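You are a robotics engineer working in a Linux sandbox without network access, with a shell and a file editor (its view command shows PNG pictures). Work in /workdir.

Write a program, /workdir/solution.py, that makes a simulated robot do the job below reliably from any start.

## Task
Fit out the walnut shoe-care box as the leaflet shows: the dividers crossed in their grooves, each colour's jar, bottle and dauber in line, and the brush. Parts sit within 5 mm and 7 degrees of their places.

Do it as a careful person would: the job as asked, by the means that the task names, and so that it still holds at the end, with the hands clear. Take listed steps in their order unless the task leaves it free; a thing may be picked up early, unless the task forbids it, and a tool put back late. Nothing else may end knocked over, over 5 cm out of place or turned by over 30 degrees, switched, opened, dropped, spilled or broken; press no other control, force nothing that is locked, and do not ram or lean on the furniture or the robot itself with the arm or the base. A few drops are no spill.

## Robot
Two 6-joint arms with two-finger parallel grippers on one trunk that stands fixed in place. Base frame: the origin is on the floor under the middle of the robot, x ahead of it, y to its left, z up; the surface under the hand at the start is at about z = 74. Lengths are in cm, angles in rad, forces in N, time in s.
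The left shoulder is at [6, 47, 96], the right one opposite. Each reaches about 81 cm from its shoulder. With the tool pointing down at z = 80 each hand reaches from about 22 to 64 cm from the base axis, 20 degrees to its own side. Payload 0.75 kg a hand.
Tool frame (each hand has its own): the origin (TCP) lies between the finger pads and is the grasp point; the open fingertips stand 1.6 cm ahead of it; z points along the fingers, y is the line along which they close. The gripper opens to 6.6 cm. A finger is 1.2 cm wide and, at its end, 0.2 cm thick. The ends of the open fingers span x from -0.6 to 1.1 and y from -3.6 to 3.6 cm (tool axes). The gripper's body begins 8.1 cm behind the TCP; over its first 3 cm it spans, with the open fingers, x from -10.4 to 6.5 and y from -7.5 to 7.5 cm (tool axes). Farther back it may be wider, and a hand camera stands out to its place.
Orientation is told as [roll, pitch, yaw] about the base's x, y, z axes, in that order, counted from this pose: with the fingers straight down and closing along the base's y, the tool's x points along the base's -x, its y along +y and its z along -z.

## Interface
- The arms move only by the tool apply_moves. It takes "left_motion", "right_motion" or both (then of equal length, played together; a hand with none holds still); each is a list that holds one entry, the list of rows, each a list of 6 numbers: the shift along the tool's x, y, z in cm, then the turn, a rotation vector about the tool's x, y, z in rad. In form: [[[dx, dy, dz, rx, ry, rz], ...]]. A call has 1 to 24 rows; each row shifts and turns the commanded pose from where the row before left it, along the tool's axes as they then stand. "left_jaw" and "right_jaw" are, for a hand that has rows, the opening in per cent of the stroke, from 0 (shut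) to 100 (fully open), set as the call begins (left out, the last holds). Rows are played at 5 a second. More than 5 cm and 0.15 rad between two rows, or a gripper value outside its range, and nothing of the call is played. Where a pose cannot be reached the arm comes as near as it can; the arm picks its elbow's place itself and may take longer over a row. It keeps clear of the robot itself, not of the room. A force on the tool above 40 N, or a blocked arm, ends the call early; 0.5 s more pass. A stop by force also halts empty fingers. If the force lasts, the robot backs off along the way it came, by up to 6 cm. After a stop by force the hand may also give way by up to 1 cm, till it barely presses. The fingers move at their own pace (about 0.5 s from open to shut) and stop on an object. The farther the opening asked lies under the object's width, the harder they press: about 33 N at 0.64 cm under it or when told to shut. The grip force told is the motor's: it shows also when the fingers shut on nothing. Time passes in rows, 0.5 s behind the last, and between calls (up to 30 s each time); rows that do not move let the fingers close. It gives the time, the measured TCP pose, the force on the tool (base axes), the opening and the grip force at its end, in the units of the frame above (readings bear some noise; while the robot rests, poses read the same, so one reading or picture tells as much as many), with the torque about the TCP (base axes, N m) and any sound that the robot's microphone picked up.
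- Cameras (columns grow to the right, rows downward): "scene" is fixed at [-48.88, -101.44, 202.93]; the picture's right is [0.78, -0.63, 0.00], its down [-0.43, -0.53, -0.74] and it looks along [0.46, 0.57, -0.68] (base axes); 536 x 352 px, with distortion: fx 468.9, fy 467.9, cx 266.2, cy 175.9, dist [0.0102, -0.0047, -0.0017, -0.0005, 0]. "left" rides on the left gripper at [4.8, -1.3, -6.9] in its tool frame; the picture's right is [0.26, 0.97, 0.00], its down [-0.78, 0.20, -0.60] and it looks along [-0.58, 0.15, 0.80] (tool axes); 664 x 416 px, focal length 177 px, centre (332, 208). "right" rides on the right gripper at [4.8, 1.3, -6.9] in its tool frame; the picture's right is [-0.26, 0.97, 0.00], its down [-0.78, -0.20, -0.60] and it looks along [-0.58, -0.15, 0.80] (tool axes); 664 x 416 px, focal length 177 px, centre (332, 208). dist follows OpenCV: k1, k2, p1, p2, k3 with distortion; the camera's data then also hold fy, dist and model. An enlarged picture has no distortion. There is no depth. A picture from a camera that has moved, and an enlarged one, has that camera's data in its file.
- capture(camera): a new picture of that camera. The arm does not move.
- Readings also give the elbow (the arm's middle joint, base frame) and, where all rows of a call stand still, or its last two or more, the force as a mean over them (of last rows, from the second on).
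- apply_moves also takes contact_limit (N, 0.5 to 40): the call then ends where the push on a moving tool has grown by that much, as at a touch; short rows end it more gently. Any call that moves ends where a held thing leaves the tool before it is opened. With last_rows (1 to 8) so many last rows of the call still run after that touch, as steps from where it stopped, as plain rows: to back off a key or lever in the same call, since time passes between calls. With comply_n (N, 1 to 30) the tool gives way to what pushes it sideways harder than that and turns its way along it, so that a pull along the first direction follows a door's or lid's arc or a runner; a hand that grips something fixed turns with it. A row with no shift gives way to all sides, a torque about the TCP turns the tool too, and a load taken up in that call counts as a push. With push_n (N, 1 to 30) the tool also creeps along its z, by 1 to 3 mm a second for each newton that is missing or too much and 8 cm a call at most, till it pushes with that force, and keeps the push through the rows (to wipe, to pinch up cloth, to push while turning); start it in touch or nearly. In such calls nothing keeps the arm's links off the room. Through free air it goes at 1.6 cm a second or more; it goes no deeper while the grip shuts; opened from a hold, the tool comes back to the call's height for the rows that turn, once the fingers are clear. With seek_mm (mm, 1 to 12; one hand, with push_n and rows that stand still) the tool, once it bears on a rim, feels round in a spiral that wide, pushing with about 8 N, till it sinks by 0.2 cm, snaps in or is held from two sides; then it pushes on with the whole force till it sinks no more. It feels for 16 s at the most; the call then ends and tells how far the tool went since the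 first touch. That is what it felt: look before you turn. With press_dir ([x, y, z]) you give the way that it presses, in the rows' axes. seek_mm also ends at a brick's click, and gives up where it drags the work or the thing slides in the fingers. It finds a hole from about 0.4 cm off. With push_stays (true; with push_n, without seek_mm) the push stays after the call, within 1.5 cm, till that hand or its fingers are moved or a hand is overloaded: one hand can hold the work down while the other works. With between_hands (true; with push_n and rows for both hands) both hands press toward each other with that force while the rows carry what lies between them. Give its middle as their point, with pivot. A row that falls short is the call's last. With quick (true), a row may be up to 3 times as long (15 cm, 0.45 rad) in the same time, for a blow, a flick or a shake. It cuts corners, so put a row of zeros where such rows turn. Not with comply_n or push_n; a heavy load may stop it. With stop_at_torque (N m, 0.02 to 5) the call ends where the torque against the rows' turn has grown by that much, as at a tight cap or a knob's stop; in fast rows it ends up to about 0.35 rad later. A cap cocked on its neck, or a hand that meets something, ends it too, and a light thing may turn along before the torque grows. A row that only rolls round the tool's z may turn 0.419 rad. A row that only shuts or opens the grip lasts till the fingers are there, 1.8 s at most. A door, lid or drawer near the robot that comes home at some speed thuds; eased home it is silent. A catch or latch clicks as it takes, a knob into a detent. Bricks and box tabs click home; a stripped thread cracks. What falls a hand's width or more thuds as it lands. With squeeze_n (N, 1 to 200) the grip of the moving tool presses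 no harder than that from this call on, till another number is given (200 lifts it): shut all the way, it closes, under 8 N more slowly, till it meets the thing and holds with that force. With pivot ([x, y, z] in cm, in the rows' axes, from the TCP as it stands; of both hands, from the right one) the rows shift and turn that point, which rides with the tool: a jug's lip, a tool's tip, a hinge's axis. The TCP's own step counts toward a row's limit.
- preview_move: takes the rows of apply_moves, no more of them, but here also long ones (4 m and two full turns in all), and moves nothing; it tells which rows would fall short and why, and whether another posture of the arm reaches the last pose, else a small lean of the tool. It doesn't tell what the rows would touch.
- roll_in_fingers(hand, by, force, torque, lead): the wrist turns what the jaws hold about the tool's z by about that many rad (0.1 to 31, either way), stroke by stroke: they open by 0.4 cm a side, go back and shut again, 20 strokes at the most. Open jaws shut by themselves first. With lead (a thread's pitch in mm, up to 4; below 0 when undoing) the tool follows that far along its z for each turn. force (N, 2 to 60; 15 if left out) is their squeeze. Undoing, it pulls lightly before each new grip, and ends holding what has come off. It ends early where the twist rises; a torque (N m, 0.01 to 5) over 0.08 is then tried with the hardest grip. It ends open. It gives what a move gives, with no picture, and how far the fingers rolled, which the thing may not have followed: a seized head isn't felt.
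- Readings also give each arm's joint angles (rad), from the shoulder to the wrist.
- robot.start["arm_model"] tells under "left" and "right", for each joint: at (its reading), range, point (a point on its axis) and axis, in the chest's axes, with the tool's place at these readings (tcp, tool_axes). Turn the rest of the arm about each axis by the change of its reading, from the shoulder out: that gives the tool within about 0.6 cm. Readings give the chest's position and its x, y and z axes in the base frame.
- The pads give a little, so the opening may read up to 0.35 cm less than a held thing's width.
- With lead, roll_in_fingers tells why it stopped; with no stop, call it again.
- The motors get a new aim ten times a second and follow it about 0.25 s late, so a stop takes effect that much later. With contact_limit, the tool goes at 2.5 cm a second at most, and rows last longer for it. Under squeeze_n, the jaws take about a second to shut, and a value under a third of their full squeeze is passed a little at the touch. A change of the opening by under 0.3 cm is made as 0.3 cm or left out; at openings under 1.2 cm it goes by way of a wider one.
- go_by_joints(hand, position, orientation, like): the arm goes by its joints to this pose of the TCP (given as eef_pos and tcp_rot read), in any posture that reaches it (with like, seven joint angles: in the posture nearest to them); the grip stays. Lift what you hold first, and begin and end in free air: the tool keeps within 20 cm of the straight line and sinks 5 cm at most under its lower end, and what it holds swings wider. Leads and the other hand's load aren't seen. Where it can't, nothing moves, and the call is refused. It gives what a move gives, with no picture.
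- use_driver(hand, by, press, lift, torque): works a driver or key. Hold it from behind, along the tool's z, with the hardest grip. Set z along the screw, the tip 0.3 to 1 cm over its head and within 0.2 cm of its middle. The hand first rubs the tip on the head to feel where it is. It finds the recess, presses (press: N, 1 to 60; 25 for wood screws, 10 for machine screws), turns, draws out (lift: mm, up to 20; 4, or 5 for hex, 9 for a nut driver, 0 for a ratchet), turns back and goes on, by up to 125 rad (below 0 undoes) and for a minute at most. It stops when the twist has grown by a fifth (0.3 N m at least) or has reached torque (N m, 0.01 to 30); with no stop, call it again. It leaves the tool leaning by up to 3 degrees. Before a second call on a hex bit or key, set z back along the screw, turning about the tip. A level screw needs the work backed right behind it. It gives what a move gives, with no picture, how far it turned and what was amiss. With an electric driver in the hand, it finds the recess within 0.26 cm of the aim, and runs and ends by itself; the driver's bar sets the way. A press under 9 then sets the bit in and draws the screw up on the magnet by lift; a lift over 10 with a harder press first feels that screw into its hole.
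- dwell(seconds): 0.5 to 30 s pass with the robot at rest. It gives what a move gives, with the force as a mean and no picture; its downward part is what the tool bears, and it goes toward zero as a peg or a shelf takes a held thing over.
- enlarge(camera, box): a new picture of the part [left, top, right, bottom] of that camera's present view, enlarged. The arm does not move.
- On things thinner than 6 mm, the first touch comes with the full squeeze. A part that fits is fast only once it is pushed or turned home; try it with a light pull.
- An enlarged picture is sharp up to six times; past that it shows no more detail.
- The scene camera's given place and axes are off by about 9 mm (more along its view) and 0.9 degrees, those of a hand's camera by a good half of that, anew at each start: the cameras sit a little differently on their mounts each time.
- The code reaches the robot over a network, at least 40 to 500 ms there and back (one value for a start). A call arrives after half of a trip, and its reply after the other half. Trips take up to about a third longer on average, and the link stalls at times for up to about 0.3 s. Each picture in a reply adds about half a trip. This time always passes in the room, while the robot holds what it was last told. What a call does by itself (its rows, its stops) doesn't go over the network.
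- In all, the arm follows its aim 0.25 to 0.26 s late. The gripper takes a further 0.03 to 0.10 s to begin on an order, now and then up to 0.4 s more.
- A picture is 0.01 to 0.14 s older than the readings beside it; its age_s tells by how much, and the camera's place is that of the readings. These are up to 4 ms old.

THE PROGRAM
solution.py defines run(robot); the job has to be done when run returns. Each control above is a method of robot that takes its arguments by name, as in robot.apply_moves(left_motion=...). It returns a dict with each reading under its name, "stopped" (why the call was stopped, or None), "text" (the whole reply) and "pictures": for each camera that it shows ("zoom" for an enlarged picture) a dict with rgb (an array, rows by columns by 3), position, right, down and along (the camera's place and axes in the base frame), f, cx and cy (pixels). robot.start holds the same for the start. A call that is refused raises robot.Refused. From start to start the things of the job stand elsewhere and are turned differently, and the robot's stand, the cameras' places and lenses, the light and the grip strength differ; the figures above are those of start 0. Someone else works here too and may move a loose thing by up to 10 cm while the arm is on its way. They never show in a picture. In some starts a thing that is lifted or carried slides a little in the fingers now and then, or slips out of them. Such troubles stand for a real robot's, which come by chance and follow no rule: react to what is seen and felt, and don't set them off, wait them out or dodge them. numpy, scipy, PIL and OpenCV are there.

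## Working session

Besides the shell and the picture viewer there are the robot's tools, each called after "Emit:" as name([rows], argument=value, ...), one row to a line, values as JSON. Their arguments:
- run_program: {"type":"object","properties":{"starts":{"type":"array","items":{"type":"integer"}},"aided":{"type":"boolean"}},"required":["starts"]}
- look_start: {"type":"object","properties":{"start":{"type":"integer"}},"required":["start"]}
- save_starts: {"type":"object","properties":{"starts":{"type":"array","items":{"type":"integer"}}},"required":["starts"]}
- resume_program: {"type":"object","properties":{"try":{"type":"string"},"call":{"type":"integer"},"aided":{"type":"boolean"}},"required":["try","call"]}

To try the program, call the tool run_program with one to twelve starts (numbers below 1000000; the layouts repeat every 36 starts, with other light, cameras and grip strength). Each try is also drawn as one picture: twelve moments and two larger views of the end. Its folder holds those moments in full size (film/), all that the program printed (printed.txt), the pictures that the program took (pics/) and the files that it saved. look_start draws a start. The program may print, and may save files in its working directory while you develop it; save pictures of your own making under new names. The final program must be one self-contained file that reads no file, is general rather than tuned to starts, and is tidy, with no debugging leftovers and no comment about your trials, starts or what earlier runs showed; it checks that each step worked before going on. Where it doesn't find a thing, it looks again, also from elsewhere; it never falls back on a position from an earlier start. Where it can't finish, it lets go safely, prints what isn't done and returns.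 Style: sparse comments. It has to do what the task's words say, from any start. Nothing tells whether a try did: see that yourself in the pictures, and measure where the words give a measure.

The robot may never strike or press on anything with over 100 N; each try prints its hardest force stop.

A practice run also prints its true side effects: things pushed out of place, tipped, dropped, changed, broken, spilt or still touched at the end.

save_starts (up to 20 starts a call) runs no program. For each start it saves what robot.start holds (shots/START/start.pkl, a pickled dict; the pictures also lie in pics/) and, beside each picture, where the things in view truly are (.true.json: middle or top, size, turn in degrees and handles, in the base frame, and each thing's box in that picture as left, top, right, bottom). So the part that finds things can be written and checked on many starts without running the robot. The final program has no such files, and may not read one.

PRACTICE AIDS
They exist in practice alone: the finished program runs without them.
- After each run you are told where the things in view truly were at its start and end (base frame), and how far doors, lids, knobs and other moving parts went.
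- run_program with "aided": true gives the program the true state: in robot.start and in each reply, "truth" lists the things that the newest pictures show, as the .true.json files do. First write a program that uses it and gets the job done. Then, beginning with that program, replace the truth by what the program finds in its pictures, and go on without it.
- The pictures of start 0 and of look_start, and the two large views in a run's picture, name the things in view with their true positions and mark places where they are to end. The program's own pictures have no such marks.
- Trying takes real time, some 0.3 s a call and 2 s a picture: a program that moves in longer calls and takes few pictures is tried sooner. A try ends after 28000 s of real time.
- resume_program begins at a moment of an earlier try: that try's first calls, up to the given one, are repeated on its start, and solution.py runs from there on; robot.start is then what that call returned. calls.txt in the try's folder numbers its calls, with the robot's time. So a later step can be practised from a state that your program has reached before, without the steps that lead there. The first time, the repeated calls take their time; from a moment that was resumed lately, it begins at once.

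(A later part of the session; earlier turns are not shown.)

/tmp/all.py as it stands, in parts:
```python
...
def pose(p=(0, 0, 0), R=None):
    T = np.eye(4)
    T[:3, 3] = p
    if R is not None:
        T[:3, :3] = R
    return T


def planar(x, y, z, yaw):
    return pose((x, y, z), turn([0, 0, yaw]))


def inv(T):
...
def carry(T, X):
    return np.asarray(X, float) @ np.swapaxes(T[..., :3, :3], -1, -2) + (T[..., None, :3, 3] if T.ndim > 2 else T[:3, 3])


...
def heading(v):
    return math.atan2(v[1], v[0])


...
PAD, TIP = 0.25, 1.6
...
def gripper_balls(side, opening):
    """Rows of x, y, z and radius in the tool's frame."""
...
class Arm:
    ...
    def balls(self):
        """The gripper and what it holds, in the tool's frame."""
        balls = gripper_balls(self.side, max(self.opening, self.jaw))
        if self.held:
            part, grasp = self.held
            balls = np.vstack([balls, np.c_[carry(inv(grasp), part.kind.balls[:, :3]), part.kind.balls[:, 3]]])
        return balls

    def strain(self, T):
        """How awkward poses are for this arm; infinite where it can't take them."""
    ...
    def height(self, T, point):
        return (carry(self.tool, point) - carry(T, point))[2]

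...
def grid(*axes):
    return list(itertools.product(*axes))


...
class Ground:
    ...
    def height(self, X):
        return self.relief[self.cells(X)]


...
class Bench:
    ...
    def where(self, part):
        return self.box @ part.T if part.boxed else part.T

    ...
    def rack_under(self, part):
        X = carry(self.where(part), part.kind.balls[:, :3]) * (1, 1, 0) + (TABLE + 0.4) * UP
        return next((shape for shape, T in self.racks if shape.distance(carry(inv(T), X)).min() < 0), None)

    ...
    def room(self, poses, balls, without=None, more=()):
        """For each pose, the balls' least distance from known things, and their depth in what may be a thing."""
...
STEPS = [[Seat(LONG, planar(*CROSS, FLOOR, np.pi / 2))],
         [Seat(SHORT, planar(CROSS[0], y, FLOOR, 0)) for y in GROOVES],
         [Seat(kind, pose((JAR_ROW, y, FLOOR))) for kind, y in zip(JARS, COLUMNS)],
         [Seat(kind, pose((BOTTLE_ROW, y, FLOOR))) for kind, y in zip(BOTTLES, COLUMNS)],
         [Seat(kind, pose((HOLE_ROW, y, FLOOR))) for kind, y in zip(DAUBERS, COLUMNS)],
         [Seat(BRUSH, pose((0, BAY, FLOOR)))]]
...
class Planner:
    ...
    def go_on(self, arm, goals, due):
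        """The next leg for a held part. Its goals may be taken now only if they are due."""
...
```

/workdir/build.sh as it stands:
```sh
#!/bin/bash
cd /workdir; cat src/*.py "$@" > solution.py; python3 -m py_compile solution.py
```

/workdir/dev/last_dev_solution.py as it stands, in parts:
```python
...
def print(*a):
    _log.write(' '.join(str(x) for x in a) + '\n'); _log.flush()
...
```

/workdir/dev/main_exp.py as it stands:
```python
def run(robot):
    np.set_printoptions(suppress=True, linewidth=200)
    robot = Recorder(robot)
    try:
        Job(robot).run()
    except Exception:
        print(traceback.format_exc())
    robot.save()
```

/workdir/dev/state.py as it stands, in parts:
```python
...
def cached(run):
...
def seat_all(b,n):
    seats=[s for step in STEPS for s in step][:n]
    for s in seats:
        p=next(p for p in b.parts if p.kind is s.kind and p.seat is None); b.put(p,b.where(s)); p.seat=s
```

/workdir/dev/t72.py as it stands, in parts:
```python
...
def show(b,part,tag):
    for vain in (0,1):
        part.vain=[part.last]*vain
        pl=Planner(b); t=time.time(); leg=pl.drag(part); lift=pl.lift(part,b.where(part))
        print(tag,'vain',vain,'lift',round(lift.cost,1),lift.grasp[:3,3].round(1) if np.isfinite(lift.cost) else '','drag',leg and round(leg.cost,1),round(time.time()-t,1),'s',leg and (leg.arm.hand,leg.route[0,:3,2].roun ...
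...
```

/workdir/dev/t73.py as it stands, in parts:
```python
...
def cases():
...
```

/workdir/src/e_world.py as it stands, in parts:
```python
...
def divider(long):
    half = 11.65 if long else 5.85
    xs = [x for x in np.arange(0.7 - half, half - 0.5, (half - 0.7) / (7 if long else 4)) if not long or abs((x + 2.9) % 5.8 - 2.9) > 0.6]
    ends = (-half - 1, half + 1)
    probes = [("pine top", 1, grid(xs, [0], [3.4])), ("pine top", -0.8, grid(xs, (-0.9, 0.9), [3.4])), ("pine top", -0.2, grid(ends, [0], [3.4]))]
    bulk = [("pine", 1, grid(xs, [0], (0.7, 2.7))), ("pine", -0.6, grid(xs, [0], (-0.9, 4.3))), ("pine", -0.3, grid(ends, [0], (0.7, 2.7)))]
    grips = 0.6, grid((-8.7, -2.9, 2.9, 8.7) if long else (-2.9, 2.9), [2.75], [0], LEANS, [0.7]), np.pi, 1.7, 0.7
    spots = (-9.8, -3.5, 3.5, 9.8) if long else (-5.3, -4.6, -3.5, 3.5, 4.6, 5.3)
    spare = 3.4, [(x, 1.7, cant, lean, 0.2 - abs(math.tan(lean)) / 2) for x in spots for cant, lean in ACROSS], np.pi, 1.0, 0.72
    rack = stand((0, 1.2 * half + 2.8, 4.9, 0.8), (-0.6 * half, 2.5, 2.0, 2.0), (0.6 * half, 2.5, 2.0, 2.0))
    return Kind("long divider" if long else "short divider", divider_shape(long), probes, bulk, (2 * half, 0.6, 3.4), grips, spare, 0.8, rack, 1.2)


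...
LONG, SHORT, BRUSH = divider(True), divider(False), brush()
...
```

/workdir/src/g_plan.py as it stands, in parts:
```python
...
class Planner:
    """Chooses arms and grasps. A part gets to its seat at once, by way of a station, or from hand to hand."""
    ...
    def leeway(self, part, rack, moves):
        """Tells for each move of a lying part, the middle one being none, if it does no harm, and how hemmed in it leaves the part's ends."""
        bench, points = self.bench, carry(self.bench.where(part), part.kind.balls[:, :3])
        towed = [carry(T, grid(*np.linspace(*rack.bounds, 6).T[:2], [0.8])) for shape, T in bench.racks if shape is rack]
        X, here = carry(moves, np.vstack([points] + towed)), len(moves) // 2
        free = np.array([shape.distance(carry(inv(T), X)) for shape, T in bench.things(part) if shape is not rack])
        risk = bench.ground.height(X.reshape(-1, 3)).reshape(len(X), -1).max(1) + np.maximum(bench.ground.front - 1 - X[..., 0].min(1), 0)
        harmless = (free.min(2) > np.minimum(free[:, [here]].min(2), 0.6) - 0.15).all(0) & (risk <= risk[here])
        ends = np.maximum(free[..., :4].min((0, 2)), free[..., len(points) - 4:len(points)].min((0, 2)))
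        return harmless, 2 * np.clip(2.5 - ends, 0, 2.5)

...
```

```bash
cd /workdir/dev && cat > t81.py <<'E'
from t73 import *
sys.argv[1:]=['055_start2411']
for tag,b,part in cases():
    if tag=='2411 long ':
        T=b.where(part); k=part.kind; print(T.round(2)); print(carry(inv(b.racks[0][1]),carry(T,k.balls[:,:3])).round(1)[[0,1,-2,-1]])
        arm=b.arms[1]; tools=T@k.spare.poses; ok=tools[:,2,2]<-.4; tools=tools[ok]; balls=gripper_balls(arm.side,k.spare.gape); body=balls[:,3]>1.5; balls[~body,3]*=.5
        f=b.room(tools,balls[~body],part)[0]; r=b.room(tools,balls[body],part)[0]
        print(np.c_[k.spare.poses[ok][:,:3,3],f,r,arm.strain(tools),tools[:,2,1]].round(2)[::3])
E
python3 t81.py; grep -v "box fit\|\[call\|work\|hover\|inspect\|  down\|lifted\|held \[" ../runs/055_start2411/log.txt | cut -c1-150 | sed -n 20,44p
```

```text
[[-0.16  0.4  -0.9  39.13]
 [-0.99 -0.06  0.14 -7.64]
 [ 0.    0.91  0.41 74.21]
 [ 0.    0.    0.    1.  ]]
[[-18.4   4.1   0.3]
 [-18.4   1.6   1.5]
 [  4.3   4.1   0.3]
 [  4.3   1.6   1.5]]
[[ -8.44   1.23   1.7   -0.41  -0.02   0.51  -0.41]
 [ -9.3    1.42   1.7   -0.4    1.67    inf  -0.41]
 [-10.11   1.57   1.7   -0.37   0.52    inf  -0.41]
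 [ -2.14   1.23   1.7   -0.51  -0.7    0.54  -0.41]
 [ -3.     1.42   1.7   -0.5    0.75   0.36  -0.41]
 [ -3.81   1.57   1.7   -0.25   0.96    inf  -0.41]
 [  4.86   1.23   1.7   -0.67  -2.42   0.54  -0.41]
 [  4.     1.42   1.7   -0.63  -0.2    0.27  -0.41]
 [  3.19   1.57   1.7   -0.6    0.22   1.44  -0.41]
 [ 11.16   1.23   1.7   -0.13  -2.06   0.52  -0.41]
 [ 10.3    1.42   1.7   -0.31  -0.64   0.25  -0.41]
 [  9.49   1.57   1.7   -0.48  -0.99   0.23  -0.41]]
   opening 0.5 [0.05  0.061 0.026 0.009 0.001 0.002]
DROP long divider 0.1 [38.1 -7.5 77.2]
Recovering: dropped.
MISHAP dropped opening 3.75 [ 38.5 -10.   79.4]
   find long divider 28 1.37 0 [37.05 -7.37 74.94 -0.    0.96  0.29]
   find long divider 28 1.34 0 [37.04 -7.35 74.89 -0.   -0.96  0.27]
   find long divider 28 1.33 0 [37.04 -7.35 74.9  -0.    0.96  0.27]
   true before [('long ', [37.6, -7.4, 74.9], -99.0, 66), ('short', [37.8, -30.5, 76.5], 1.0, 0), ('short', [37.9, -34.7, 76.5], 1.0, 0), ('short', [3
  confirm long divider right score 0.4 off [ 0.25  0.23  0.18 -0.01  0.01 -0.  ]
  drag long divider right cost 18.1 [37.3 -7.1 75.1] [-0.7  2.1  0. ] 3
   pressed [-0.19 -0.22 -0.01 -0.01  0.01  0.  ] [-1.3, -1.3, 8.3]
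   dragged [-0.57  0.02  0.   -0.01  0.01  0.  ] [-1.9, -6.1, 6.4]
   true after [('long ', [37.5, -5.6, 74.9], -100.0, 71), ('short', [37.8, -30.5, 76.5], 1.0, 0), ('short', [37.9, -34.7, 76.5], 1.0, 0), ('short', [3
   find long divider 28 1.56 0 [37.07 -5.36 74.91  0.01  0.97  0.25]
   true before [('long ', [37.5, -5.6, 74.9], -100.0, 71), ('short', [37.8, -30.5, 76.5], 1.0, 0), ('short', [37.9, -34.7, 76.5], 1.0, 0), ('short', [
  confirm long divider right score 0.52 off [ 0.2   0.12 -0.14  0.    0.06 -0.  ]
  drag long divider right cost 14.1 [37.3 -5.2 74.9] [-3.   0.5  0. ] 4
   pressed [-0.21 -0.15 -0.1  -0.01  0.01 -0.  ] [-2.1, -2.9, 12.1]
   dragged [-0.54 -0.3  -0.12 -0.01  0.01  0.  ] [5.5, 3.9, 2.8]
   true after [('long ', [34.8, -4.8, 74.8], -98.0, 71), ('short', [37.8, -30.5, 76.5], 1.0, 0), ('short', [37.9, -34.7, 76.5], 1.0, 0), ('short', [38
   find long divider 28 1.5 0 [34.39 -4.53 74.96 -0.   -0.97  0.24]
   true before [('long ', [34.8, -4.8, 74.8], -98.0, 71), ('short', [37.8, -30.5, 76.5], 1.0, 0), ('short', [37.9, -34.7, 76.5], 1.0, 0), ('short', [3
  confirm long divider right score 0.53 off [ 0.16  0.08 -0.2   0.    0.06 -0.  ]
  drag long divider right cost 14.0 [34.6 -4.4 74.9] [-1.3 -1.8  0. ] 3
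   pressed [-0.32 -0.18 -0.06 -0.01  0.01 -0.  ] [-0.2, -0.9, 11.4]
```

```bash
cd /workdir && python3 - <<'E'
p='src/g_plan.py'; s=open(p).read()
s=s.replace('''        risk = bench.ground.height(X.reshape(-1, 3)).reshape(len(X), -1).max(1) + np.maximum(bench.ground.front - 1 - X[..., 0].min(1), 0)
''','''        risk = bench.ground.height(X.reshape(-1, 3)).reshape(len(X), -1).max(1)
        risk += np.maximum(bench.ground.front - 1 - X[:, :len(points), 0].min(1), 0)
''')
open(p,'w').write(s)
E
cd dev; cat > t81.py <<'E'
from t73 import *
sys.argv[1:]=['055_start2411']
for tag,b,part in cases():
    if tag=='2411 long ':
        T=b.where(part); pl=Planner(b); cells=grid(range(-16,17),range(-12,13)); rack=b.rack_under(part)
        shifts=carry(planar(0,0,0,heading(T[:3,0])),np.c_[cells,np.zeros(len(cells))]); moves=np.array([pose(s) for s in shifts])
        ok,tight=pl.leeway(part,rack,moves)
        for row,t in list(zip(ok.reshape(33,25),tight.reshape(33,25)))[6:24]: print(''.join(str(int(x)) if o else '.' for o,x in zip(row,t)))
        show(b,part,tag)
E
python3 t81.py
```

```text
.........................
.........................
.........................
.....00000000............
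.....0000000.............
.....0000000.............
.....00000000............
.....0000000.............
.....0000000.............
.....00000000............
.....00000000............
.....00000000............
......0000000............
......0000000............
......0000000............
......0000000............
......00000..............
......00000..............
2411 long  vain 0 lift inf  drag 17.6 5.2 s ('right', array([ 0.,  0., -1.]), array([-5.9, -5.1,  0. ]), 7)
2411 long  vain 1 lift inf  drag 17.6 5.3 s ('right', array([ 0.,  0., -1.]), array([-5.9, -5.1,  0. ]), 7)
```

```bash
cd /workdir && ./build.sh dev/hook.py dev/drop3.py dev/main_exp.py
```

```text
(no output)
```

Emit:
run_program(starts=[2406,2403,2411,2408,2419,2420], aided=true)

```text
start 2406: the program ran to its end; ended at 978 s after 366 calls; force stops 0; side effects: none; picture: runs/056_start2406/film.png
truly, at the start (base frame, cm): walnut shoe-care box middle [41.9, -12.5, 76.2], turned -89.0 degrees; long divider middle [26.4, -14.8, 76.5], turned -91.0 degrees; short divider middle [36.3, -32.9, 76.5], turned -26.0 degrees; short divider middle [34.5, -36.7, 76.5], turned -26.0 degrees; short divider middle [32.6, -40.5, 76.5], turned -26.0 degrees; black polish jar middle [47.2, 11.1, 76.6], turned -132.0 degrees; black tint bottle middle [55.2, -2.4, 78.2], turned -87.0 degrees; black dauber middle [60.9, -39.2, 79.8], turned -65.0 degrees; brown polish jar middle [24.6, 3.4, 76.6], turned -22.0 degrees; brown tint bottle middle [55.4, 13.5, 78.2], turned -40.0 degrees; brown dauber middle [53.3, -42.8, 79.8], turned -65.0 degrees; red polish jar middle [55.3, 5.4, 76.6], turned -50.0 degrees; red tint bottle middle [28.9, 14.3, 78.2], turned 179.0 degrees; red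 dauber middle [49.5, -44.6, 79.8], turned -65.0 degrees; blue polish jar middle [36.8, 10.0, 76.6], turned -67.0 degrees; blue tint bottle middle [60.7, -16.5, 78.2], turned 81.0 degrees
truly, at the end (base frame, cm): walnut shoe-care box middle [42.9, -12.2, 76.2], turned -90.0 degrees; long divider middle [41.7, -9.5, 76.7], turned -90.0 degrees; short divider middle [35.8, -31.9, 75.8], turned -38.0 degrees; short divider middle [41.8, -15.2, 76.7], turned 0.0 degrees; short divider middle [41.8, -9.5, 76.7], turned 0.0 degrees; black polish jar middle [47.2, 11.1, 76.6], turned -132.0 degrees; black tint bottle middle [55.2, -2.4, 78.2], turned -87.0 degrees; black dauber middle [60.9, -39.2, 79.8], turned -65.0 degrees; brown polish jar middle [24.6, 3.4, 76.6], turned -22.0 degrees; brown tint bottle middle [55.4, 13.5, 78.2], turned -40.0 degrees; brown dauber middle [53.3, -42.8, 79.8], turned -65.0 degrees; red polish jar middle [55.3, 5.4, 76.6], turned -50.0 degrees; red tint bottle middle [28.9, 14.3, 78.2], turned 179.0 degrees; red dauber middle [49.5, -44.6, 79.8], turned -65.0 degrees; blue polish jar middle [37.0, 10.0, 76.6], turned -67.0 degrees; blue tint bottle middle [60.7, -16.5, 78.2], turned 81.0 degrees

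start 2403: the program ran to its end; ended at 1275 s after 469 calls; force stops 0; side effects: none; picture: runs/056_start2403/film.png
truly, at the start (base frame, cm): walnut shoe-care box middle [46.8, -12.8, 76.2], turned -91.0 degrees; long divider middle [33.9, -14.8, 76.5], turned -91.0 degrees; short divider middle [33.1, -35.6, 76.5], turned -2.0 degrees; short divider middle [33.0, -39.8, 76.5], turned -2.0 degrees; short divider middle [32.9, -44.0, 76.5], turned -2.0 degrees; black polish jar middle [62.1, -21.3, 76.6], turned 65.0 degrees; black tint bottle middle [42.7, 20.3, 78.2], turned -98.0 degrees; black dauber middle [59.9, -43.2, 79.8], turned -81.0 degrees; brown polish jar middle [35.4, 9.7, 76.6], turned 118.0 degrees; brown tint bottle middle [58.6, 13.9, 78.2], turned 44.0 degrees; brown dauber middle [51.7, -44.6, 79.8], turned -81.0 degrees; red polish jar middle [61.7, 4.0, 76.6], turned -56.0 degrees; red tint bottle middle [34.4, 18.8, 78.2], turned -2.0 degrees; red dauber middle [47.5, -45.2, 79.8], turned -81.0 degrees; blue polish jar middle [26.1, -11.1, 76.6], turned -153.0 degrees; blue tint bottle middle [46.7, 9.0, 78.2], turned -15.0 degrees
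truly, at the end (base frame, cm): walnut shoe-care box middle [46.8, -12.7, 76.2], turned -91.0 degrees; long divider middle [45.8, -10.0, 76.7], turned -91.0 degrees; short divider middle [45.9, -4.2, 76.7], turned 179.0 degrees; short divider middle [45.9, -9.9, 76.7], turned -1.0 degrees; short divider middle [45.7, -15.8, 76.7], turned -1.0 degrees; black polish jar middle [62.1, -21.3, 76.6], turned 65.0 degrees; black tint bottle middle [42.7, 20.3, 78.2], turned -98.0 degrees; black dauber middle [59.9, -43.2, 79.8], turned -81.0 degrees; brown polish jar middle [35.4, 9.7, 76.6], turned 118.0 degrees; brown tint bottle middle [58.6, 13.9, 78.2], turned 44.0 degrees; brown dauber middle [51.7, -44.6, 79.8], turned -81.0 degrees; red polish jar middle [61.7, 4.0, 76.6], turned -56.0 degrees; red tint bottle middle [34.4, 18.8, 78.2], turned -2.0 degrees; red dauber middle [47.5, -45.2, 79.8], turned -81.0 degrees; blue polish jar middle [25.4, -11.2, 76.6], turned -154.0 degrees; blue tint bottle middle [46.7, 9.0, 78.2], turned -15.0 degrees

start 2411: the program ran to its end; ended at 780 s after 335 calls; force stops 0; side effects: none; picture: runs/056_start2411/film.png
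truly, at the start (base frame, cm): walnut shoe-care box middle [48.5, -8.2, 76.2], turned -90.0 degrees; long divider middle [33.7, -13.9, 76.5], turned -99.0 degrees; short divider middle [37.8, -30.5, 76.5], turned 1.0 degrees; short divider middle [37.9, -34.7, 76.5], turned 1.0 degrees; short divider middle [38.0, -38.9, 76.5], turned 1.0 degrees; black polish jar middle [46.9, 14.9, 76.6], turned -92.0 degrees; black tint bottle middle [28.4, 6.0, 78.2], turned -25.0 degrees; black dauber middle [64.7, -39.2, 79.8], turned -107.0 degrees; brown polish jar middle [38.0, 13.8, 76.6], turned -91.0 degrees; brown tint bottle middle [56.9, 21.5, 78.2], turned 147.0 degrees; brown dauber middle [56.6, -36.8, 79.8], turned -107.0 degrees; red polish jar middle [62.3, 10.9, 76.6], turned -55.0 degrees; red tint bottle middle [32.2, 27.1, 78.2], turned -57.0 degrees; red dauber middle [52.6, -35.6, 79.8], turned -107.0 degrees; blue polish jar middle [43.7, 25.4, 76.6], turned -131.0 degrees; blue tint bottle middle [69.6, 21.0, 78.2], turned -45.0 degrees
truly, at the end (base frame, cm): walnut shoe-care box middle [49.7, -7.9, 76.2], turned -90.0 degrees; long divider middle [48.6, -5.1, 76.7], turned -90.0 degrees; short divider middle [48.5, -10.9, 76.7], turned 0.0 degrees; short divider middle [48.6, 0.7, 76.7], turned 0.0 degrees; short divider middle [48.6, -5.1, 76.7], turned 180.0 degrees; black polish jar middle [46.9, 14.9, 76.6], turned -92.0 degrees; black tint bottle middle [28.4, 6.0, 78.2], turned -25.0 degrees; black dauber middle [64.7, -39.2, 79.8], turned -107.0 degrees; brown polish jar middle [38.0, 13.8, 76.6], turned -91.0 degrees; brown tint bottle middle [56.9, 21.5, 78.2], turned 147.0 degrees; brown dauber middle [56.6, -36.8, 79.8], turned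 -107.0 degrees; red polish jar middle [62.3, 10.9, 76.6], turned -55.0 degrees; red tint bottle middle [32.2, 27.1, 78.2], turned -57.0 degrees; red dauber middle [52.6, -35.6, 79.8], turned -107.0 degrees; blue polish jar middle [43.7, 25.4, 76.6], turned -131.0 degrees; blue tint bottle middle [69.6, 21.0, 78.2], turned -45.0 degrees

start 2408: the program ran to its end; ended at 839 s after 368 calls; force stops 0; side effects: none; picture: runs/056_start2408/film.png
truly, at the start (base frame, cm): walnut shoe-care box middle [48.0, -3.1, 76.2], turned -90.0 degrees; long divider middle [34.7, -2.9, 76.5], turned -81.0 degrees; short divider middle [34.0, -21.5, 76.5], turned 0.0 degrees; short divider middle [34.0, -25.7, 76.5], turned 0.0 degrees; short divider middle [34.0, -29.9, 76.5], turned 0.0 degrees; black polish jar middle [68.5, 29.8, 76.6], turned 32.0 degrees; black tint bottle middle [42.6, 25.2, 78.2], turned 11.0 degrees; black dauber middle [58.2, -35.3, 79.8], turned -95.0 degrees; brown polish jar middle [31.9, 18.6, 76.6], turned 169.0 degrees; brown tint bottle middle [63.5, 5.5, 78.2], turned 56.0 degrees; brown dauber middle [49.8, -34.6, 79.8], turned -95.0 degrees; red polish jar middle [60.6, 14.2, 76.6], turned 116.0 degrees; red tint bottle middle [26.8, 29.5, 78.2], turned -174.0 degrees; red dauber middle [45.6, -34.2, 79.8], turned -95.0 degrees; blue polish jar middle [42.5, 16.8, 76.6], turned -64.0 degrees; blue tint bottle middle [52.9, 27.7, 78.2], turned 26.0 degrees
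truly, at the end (base frame, cm): walnut shoe-care box middle [47.3, -3.5, 76.2], turned -88.0 degrees; long divider middle [46.2, -0.8, 76.7], turned -88.0 degrees; short divider middle [46.0, 4.9, 76.7], turned 2.0 degrees; short divider middle [46.3, -6.6, 76.7], turned 2.0 degrees; short divider middle [46.2, -0.8, 76.7], turned -179.0 degrees; black tint bottle middle [42.6, 25.2, 78.2], turned 11.0 degrees; black dauber middle [58.2, -35.3, 79.8], turned -95.0 degrees; brown polish jar middle [31.9, 18.6, 76.6], turned 169.0 degrees; brown dauber middle [49.8, -34.6, 79.8], turned -95.0 degrees; red tint bottle middle [26.8, 29.5, 78.2], turned -174.0 degrees; red dauber middle [45.6, -34.2, 79.8], turned -95.0 degrees; blue polish jar middle [42.5, 16.8, 76.6], turned -64.0 degrees; blue tint bottle middle [52.9, 27.7, 78.2], turned 26.0 degrees; blue dauber middle [54.0, -35.0, 79.8], turned -95.0 degrees; buffing brush middle [53.1, -25.5, 76.5], turned 90.0 degrees; yellow leather sample middle [37.0, -43.3, 75.8], turned -90.0 degrees

start 2419: the program ran to its end; ended at 301 s after 101 calls; force stops 0; side effects: none; picture: runs/056_start2419/film.png
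truly, at the start (base frame, cm): walnut shoe-care box middle [49.5, -2.4, 76.2], turned -87.0 degrees; long divider middle [33.4, -6.3, 76.5], turned -102.0 degrees; short divider middle [38.9, -23.7, 76.5], turned -21.0 degrees; short divider middle [37.4, -27.7, 76.5], turned -21.0 degrees; short divider middle [35.9, -31.6, 76.5], turned -21.0 degrees; black polish jar middle [52.4, 20.3, 76.6], turned -84.0 degrees; black tint bottle middle [41.1, 30.1, 78.2], turned 111.0 degrees; black dauber middle [61.1, -35.0, 79.8], turned -88.0 degrees; brown polish jar middle [30.8, 13.5, 76.6], turned -79.0 degrees; brown tint bottle middle [51.5, 30.2, 78.2], turned 159.0 degrees; brown dauber middle [52.7, -35.3, 79.8], turned -88.0 degrees; red polish jar middle [62.9, -5.3, 76.6], turned 168.0 degrees; red tint bottle middle [62.6, 20.5, 78.2], turned 61.0 degrees; red dauber middle [48.5, -35.5, 79.8], turned -88.0 degrees; blue polish jar middle [44.8, 18.3, 76.6], turned -48.0 degrees; blue tint bottle middle [32.1, 25.1, 78.2], turned 96.0 degrees
truly, at the end (base frame, cm): walnut shoe-care box middle [49.8, -2.5, 76.2], turned -87.0 degrees; long divider middle [39.6, 2.6, 74.3], turned -91.0 degrees; short divider middle [38.9, -23.7, 76.5], turned -21.0 degrees; short divider middle [37.4, -27.7, 76.5], turned -21.0 degrees; short divider middle [35.9, -31.6, 76.5], turned -21.0 degrees; black polish jar middle [52.4, 20.3, 76.6], turned -84.0 degrees; black tint bottle middle [41.1, 30.1, 78.2], turned 111.0 degrees; black dauber middle [61.1, -35.0, 79.8], turned -88.0 degrees; brown polish jar middle [30.8, 13.5, 76.6], turned -79.0 degrees; brown tint bottle middle [51.5, 30.2, 78.2], turned 159.0 degrees; brown dauber middle [52.7, -35.3, 79.8],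 turned -88.0 degrees; red polish jar middle [62.9, -5.3, 76.6], turned 168.0 degrees; red tint bottle middle [62.6, 20.5, 78.2], turned 61.0 degrees; red dauber middle [48.5, -35.5, 79.8], turned -88.0 degrees; blue polish jar middle [44.8, 18.3, 76.6], turned -48.0 degrees; blue tint bottle middle [32.1, 25.1, 78.2], turned 96.0 degrees

start 2420: the program ran to its end; ended at 662 s after 314 calls; force stops 0; side effects: none; picture: runs/056_start2420/film.png
truly, at the start (base frame, cm): walnut shoe-care box middle [48.4, 1.7, 76.2], turned -109.0 degrees; long divider middle [30.1, -2.1, 76.5], turned -73.0 degrees; short divider middle [32.9, -19.2, 76.5], turned 3.0 degrees; short divider middle [33.1, -23.4, 76.5], turned 3.0 degrees; short divider middle [33.3, -27.6, 76.5], turned 3.0 degrees; black polish jar middle [45.5, 26.1, 76.6], turned 83.0 degrees; black tint bottle middle [37.6, 32.4, 78.2], turned 92.0 degrees; black dauber middle [58.3, -26.5, 79.8], turned -80.0 degrees; brown polish jar middle [25.2, 18.3, 76.6], turned -113.0 degrees; brown tint bottle middle [67.9, 29.0, 78.2], turned -145.0 degrees; brown dauber middle [50.0, -28.0, 79.8], turned -80.0 degrees; red polish jar middle [56.9, 23.1, 76.6], turned -7.0 degrees; red tint bottle middle [37.7, 24.5, 78.2], turned -75.0 degrees; red dauber middle [45.8, -28.7, 79.8], turned -80.0 degrees; blue polish jar middle [26.2, 38.8, 76.6], turned 63.0 degrees; blue tint bottle middle [46.1, 35.5, 78.2], turned -168.0 degrees
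truly, at the end (base frame, cm): walnut shoe-care box middle [48.6, 2.2, 76.2], turned -109.0 degrees; long divider middle [48.4, 5.1, 76.7], turned -109.0 degrees; short divider middle [48.4, 5.1, 76.7], turned 161.0 degrees; short divider middle [46.5, -0.3, 76.7], turned 161.0 degrees; short divider middle [50.3, 10.6, 76.7], turned 161.0 degrees; black polish jar middle [45.5, 26.1, 76.6], turned 83.0 degrees; black tint bottle middle [37.6, 32.4, 78.2], turned 92.0 degrees; black dauber middle [58.3, -26.5, 79.8], turned -80.0 degrees; brown polish jar middle [25.2, 18.3, 76.6], turned -113.0 degrees; brown tint bottle middle [67.9, 29.0, 78.2], turned -145.0 degrees; brown dauber middle [50.0, -28.0, 79.8], turned -80.0 degrees; red polish jar middle [56.9, 23.1, 76.6], turned -7.0 degrees; red tint bottle middle [37.7, 24.5, 78.2], turned -75.0 degrees; red dauber middle [45.8, -28.7, 79.8], turned -80.0 degrees; blue polish jar middle [26.2, 38.8, 76.6], turned 63.0 degrees; blue tint bottle middle [46.1, 35.5, 78.2], turned -168.0 degrees
```

```bash
cd /workdir && f(){ grep -v "box fit\|\[call\|work\|hover\|inspect\|  down\|lifted\|held \[\|^Recovering" runs/$1/log.txt | cut -c1-150 | awk 'NR>17' ; }; echo == 2419; f 056_start2419 | tail -22; echo == 2406; f 056_start2406 | tail -34
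```

```text
== 2419
  pick long divider left lean 24 cost 0.8  
  confirm long divider left score 0.63 off [ 0.01 -0.   -0.    0.    0.   -0.  ]
   opening 0.48 [-0.014  0.003 -0.022 -0.003  0.002 -0.001]
DROP long divider 0.2 [38.8  2.3 77.7]
MISHAP dropped opening 3.82 [39.3  5.1 79.8]
   find long divider 28 1.99 0 [39.04  2.48 74.34  0.01 -1.    0.01]
   find long divider 28 2.03 0 [39.08  2.44 74.38 -0.    1.    0.  ]
   find long divider 28 2.04 0 [39.11  2.42 74.41  0.   -1.   -0.  ]
   find long divider 28 2.05 0 [39.12  2.41 74.4   0.   -1.   -0.  ]
   find long divider 28 2.04 0 [39.14  2.41 74.42  0.   -1.   -0.01]
Not in place: long divider, short divider, short divider, short divider, black jar, brown jar, red jar, blue jar, black bottle, brown bottle, red bott
== 2406
  confirm short divider right score 0.7 off [-0.13  0.26  0.1  -0.01  0.02 -0.  ]
   opening 0.0 [-0.036  0.018 -0.597 -0.015 -0.007 -0.   ]
MISHAP the fingers missed the short divider opening 0.0 [ 29.  -33.1  77.8]
   find short divider 28 1.54 0 [ 34.25 -34.78  75.6    0.01   0.82   0.58]
   true before [('long ', [41.3, -9.9, 76.7], -91.0, 0), ('short', [35.6, -34.2, 75.8], -29.0, 62), ('short', [41.2, -15.7, 76.7], -1.0, 0), ('short',
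  confirm short divider right score 0.7 off [ 0.08  0.08  0.12 -0.01  0.01 -0.  ]
  drag short divider right cost 20.6 [ 34.3 -34.7  75.7] [ 2.5 -3.7  0. ] 5 True
   pressed [-0.18 -0.1  -0.2  -0.01  0.01 -0.  ] [-4.1, 0.0, 32.7]
   dragged [-0.22 -0.18  0.35 -0.01  0.01 -0.  ] [2.3, 2.6, -1.5]
   find short divider 28 1.64 0 [ 36.   -34.77  75.66   0.01   0.82   0.58]
   true after [('long ', [41.3, -9.9, 76.7], -91.0, 0), ('short', [37.3, -34.2, 75.8], -30.0, 62), ('short', [41.2, -15.7, 76.7], -1.0, 0), ('short', 
   true before [('long ', [41.3, -9.9, 76.7], -91.0, 0), ('short', [37.3, -34.2, 75.8], -30.0, 62), ('short', [41.2, -15.7, 76.7], -1.0, 0), ('short',
  confirm short divider right score 0.69 off [ 0.06  0.04  0.04 -0.01  0.   -0.  ]
  drag short divider right cost 17.7 [ 36.1 -34.7  75.7] [-4.3  2.5  0. ] 6 True
   pressed [-0.12 -0.13 -0.13 -0.    0.01 -0.  ] [-6.0, -1.8, 29.2]
   dragged [-0.51  0.11  0.09 -0.    0.02  0.01] [3.9, -2.6, 5.2]
   find short divider 28 1.21 0 [ 33.83 -32.49  75.22   0.04  -1.    -0.  ]
   find short divider 28 1.57 0 [ 33.76 -32.51  75.91   0.03   0.79   0.61]
   true after [('long ', [41.3, -9.9, 76.7], -91.0, 0), ('short', [35.1, -31.9, 75.8], -33.0, 62), ('short', [41.2, -15.7, 76.7], -1.0, 0), ('short', 
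MISHAP a pose is out of reach opening 6.59 [ 13.5 -31.   85.8]
  pick short divider right lean 10 cost 22.1  spare
  confirm short divider right score 0.6 off [ 0.03  0.15 -0.21 -0.03 -0.    0.  ]
   opening 0.0 [-0.124  0.07  -0.616 -0.011 -0.017  0.001]
MISHAP the fingers missed the short divider opening 0.0 [ 29.  -30.3  78. ]
   find short divider 28 1.26 0 [ 33.69 -32.6   75.82   0.02   0.8    0.6 ]
  pick short divider right lean 10 cost 23.0  spare
  confirm short divider right score 0.6 off [ 0.39  0.36 -0.12 -0.03  0.    0.  ]
   opening 0.0 [ 0.052  0.166 -0.441 -0.005 -0.016 -0.003]
MISHAP the fingers missed the short divider opening 0.0 [ 29.2 -30.   77.8]
  pick short divider right lean 10 cost 27.0  spare
  confirm short divider right score 0.62 off [ 0.06 -0.17  0.03 -0.02  0.02 -0.01]
   opening 0.0 [-0.109  0.085 -0.491  0.001 -0.007  0.003]
MISHAP the fingers missed the short divider opening 0.0 [ 29.5 -30.   77.8]
Not in place: short divider, black jar, brown jar, red jar, blue jar, black bottle, brown bottle, red bottle, blue bottle, black dauber, brown dauber,
```

```bash
cd /workdir && sed -i 's/else (-5.3, -4.6, -3.5, 3.5, 4.6, 5.3)/else (-5.3, -4.6, -3.5, -1.2, 1.2, 3.5, 4.6, 5.3)/; s/spots = (-9.8, -3.5, 3.5, 9.8) if long/spots = (-11, -9.8, -3.5, 3.5, 9.8, 11) if long/' src/e_world.py && cd dev && cat > t82.py <<'E'
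from t73 import *
b=cached('055_start2406'); seat_all(b,3); pl=Planner(b)
for part in (b.parts[3],b.parts[0]):
  k=part.kind; part.T=None
  for arm in b.arms:
    out=[]
    for g,aw in zip(k.spare.poses,k.spare.awkward):
        x=carry(g,(PAD,0,TIP))[0]; lean=round(math.degrees(math.asin(g[0,2])))
        if x>0 and g[1,2]>0 and lean%20==0:
            arm.held,arm.grips=(part,g),k.spare; arm.reply=dict(arm.reply); arm.reply[arm.hand+'_opening']=3.3
            seat=STEPS[1][2] if k is SHORT else STEPS[0][0]
            leg=pl.go_on(arm,[seat],True); out.append('%.1f/%d:%.0f(%.1f)'%(x,lean,leg.cost,aw))
    arm.held=None; print(k.name,arm.hand,' '.join(out))
E
python3 t82.py
```

```text
short divider left 1.3/-40:14(0.6) 1.2/-20:14(0.6) 1.2/0:14(0.1) 1.2/20:15(0.1) 1.1/40:14(0.1) 3.6/-40:14(1.0) 3.5/-20:14(1.0) 3.5/0:14(0.5) 3.5/20:14(0.5) 3.4/40:17(0.5) 4.7/-40:14(1.3) 4.6/-20:14(1.3) 4.6/0:14(0.8) 4.6/20:14(0.8) 4.5/40:15(0.8) 5.4/-40:14(1.6) 5.3/-20:14(1.6) 5.3/0:14(1.1) 5.3/20:14(1.1) 5.2/40:15(1.1)
short divider right 1.3/-40:18(0.6) 1.2/-20:18(0.6) 1.2/0:18(0.1) 1.2/20:19(0.1) 1.1/40:19(0.1) 3.6/-40:18(1.0) 3.5/-20:18(1.0) 3.5/0:18(0.5) 3.5/20:18(0.5) 3.4/40:21(0.5) 4.7/-40:18(1.3) 4.6/-20:18(1.3) 4.6/0:18(0.8) 4.6/20:18(0.8) 4.5/40:20(0.8) 5.4/-40:18(1.6) 5.3/-20:18(1.6) 5.3/0:18(1.1) 5.3/20:18(1.1) 5.2/40:20(1.1)
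long divider left 3.6/-40:14(1.0) 3.5/-20:14(1.0) 3.5/0:14(0.5) 3.5/20:14(0.5) 3.4/40:16(0.5) 9.9/-40:14(4.3) 9.8/-20:14(4.3) 9.8/0:14(3.8) 9.8/20:14(3.8) 9.7/40:14(3.8) 11.1/-40:14(5.3) 11.0/-20:14(5.3) 11.0/0:14(4.8) 11.0/20:14(4.8) 10.9/40:14(4.8)
long divider right 3.6/-40:15(1.0) 3.5/-20:14(1.0) 3.5/0:14(0.5) 3.5/20:14(0.5) 3.4/40:16(0.5) 9.9/-40:15(4.3) 9.8/-20:14(4.3) 9.8/0:14(3.8) 9.8/20:14(3.8) 9.7/40:14(3.8) 11.1/-40:15(5.3) 11.0/-20:14(5.3) 11.0/0:14(4.8) 11.0/20:14(4.8) 10.9/40:14(4.8)
```

```bash
cd /workdir/dev && python3 t73.py 056_start2419 056_start2406 2>&1 | cut -c1-200; sed -i "s/'055_start2411'/'056_start2419'/; s/2411 long/2419 long/; s/\[6:24\]//" t81.py; python3 t81.py
```

```text
2419 long  [39.6  2.6 74.3] box [49.8 -2.5] 3 room [-0.] front 30.689853776473182
    vain 0 lift 21.8 [-11.    1.5   1.7] drag 17.8 2.2 s ('left', array([ 0.2 , -0.  , -0.98]), array([-2.8, 14.1,  0. ]), 15)
    vain 1 lift 21.8 [-11.    1.5   1.7] drag 17.8 2.2 s ('left', array([ 0.2 , -0.  , -0.98]), array([-2.8, 14.1,  0. ]), 15)
2406 long  [ 30.2 -15.2  74.7] box [ 41.9 -12.5] 1 room [-0.01] front 23.901767053500425
    vain 0 lift 26.8 [-11.6   1.6   1.7] drag 16.6 3.8 s ('right', array([ 0.,  0., -1.]), array([-5. ,  0.2,  0. ]), 6)
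    vain 1 lift 26.8 [-11.6   1.6   1.7] drag 16.6 3.9 s ('right', array([ 0.,  0., -1.]), array([-5. ,  0.2,  0. ]), 6)
2406 short [ 35.3 -34.4  75.8] box [ 42.4 -12.7] -1 room [0.04] front 23.901767053500425
    vain 0 lift inf  drag 19.2 2.6 s ('right', array([-0.09, -0.18, -0.98]), array([ 2.7, -1.3,  0. ]), 4)
    vain 1 lift inf  drag 19.2 2.5 s ('right', array([-0.09, -0.18, -0.98]), array([ 2.7, -1.3,  0. ]), 4)
.........................
........00...............
.........0...............
.........0013............
........22011............
..........000............
............0............
............1............
............2............
............2............
............2............
............2............
............2............
............2............
............2............
............2............
............1............
............1............
............1............
............1............
............1............
............1............
............1............
............0............
............0............
............0............
............1............
............2............
.........................
.........................
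.........................
.........................
.........................
2419 long  vain 0 lift 21.8 [-11.    1.5   1.7] drag 17.8 2.2 s ('left', array([ 0.2 , -0.  , -0.98]), array([-2.8, 14.1,  0. ]), 15)
2419 long  vain 1 lift 21.8 [-11.    1.5   1.7] drag 17.8 2.2 s ('left', array([ 0.2 , -0.  , -0.98]), array([-2.8, 14.1,  0. ]), 15)
```

```bash
cd /workdir && ./build.sh dev/hook.py dev/drop3.py dev/main_exp.py
```

```text
(no output)
```

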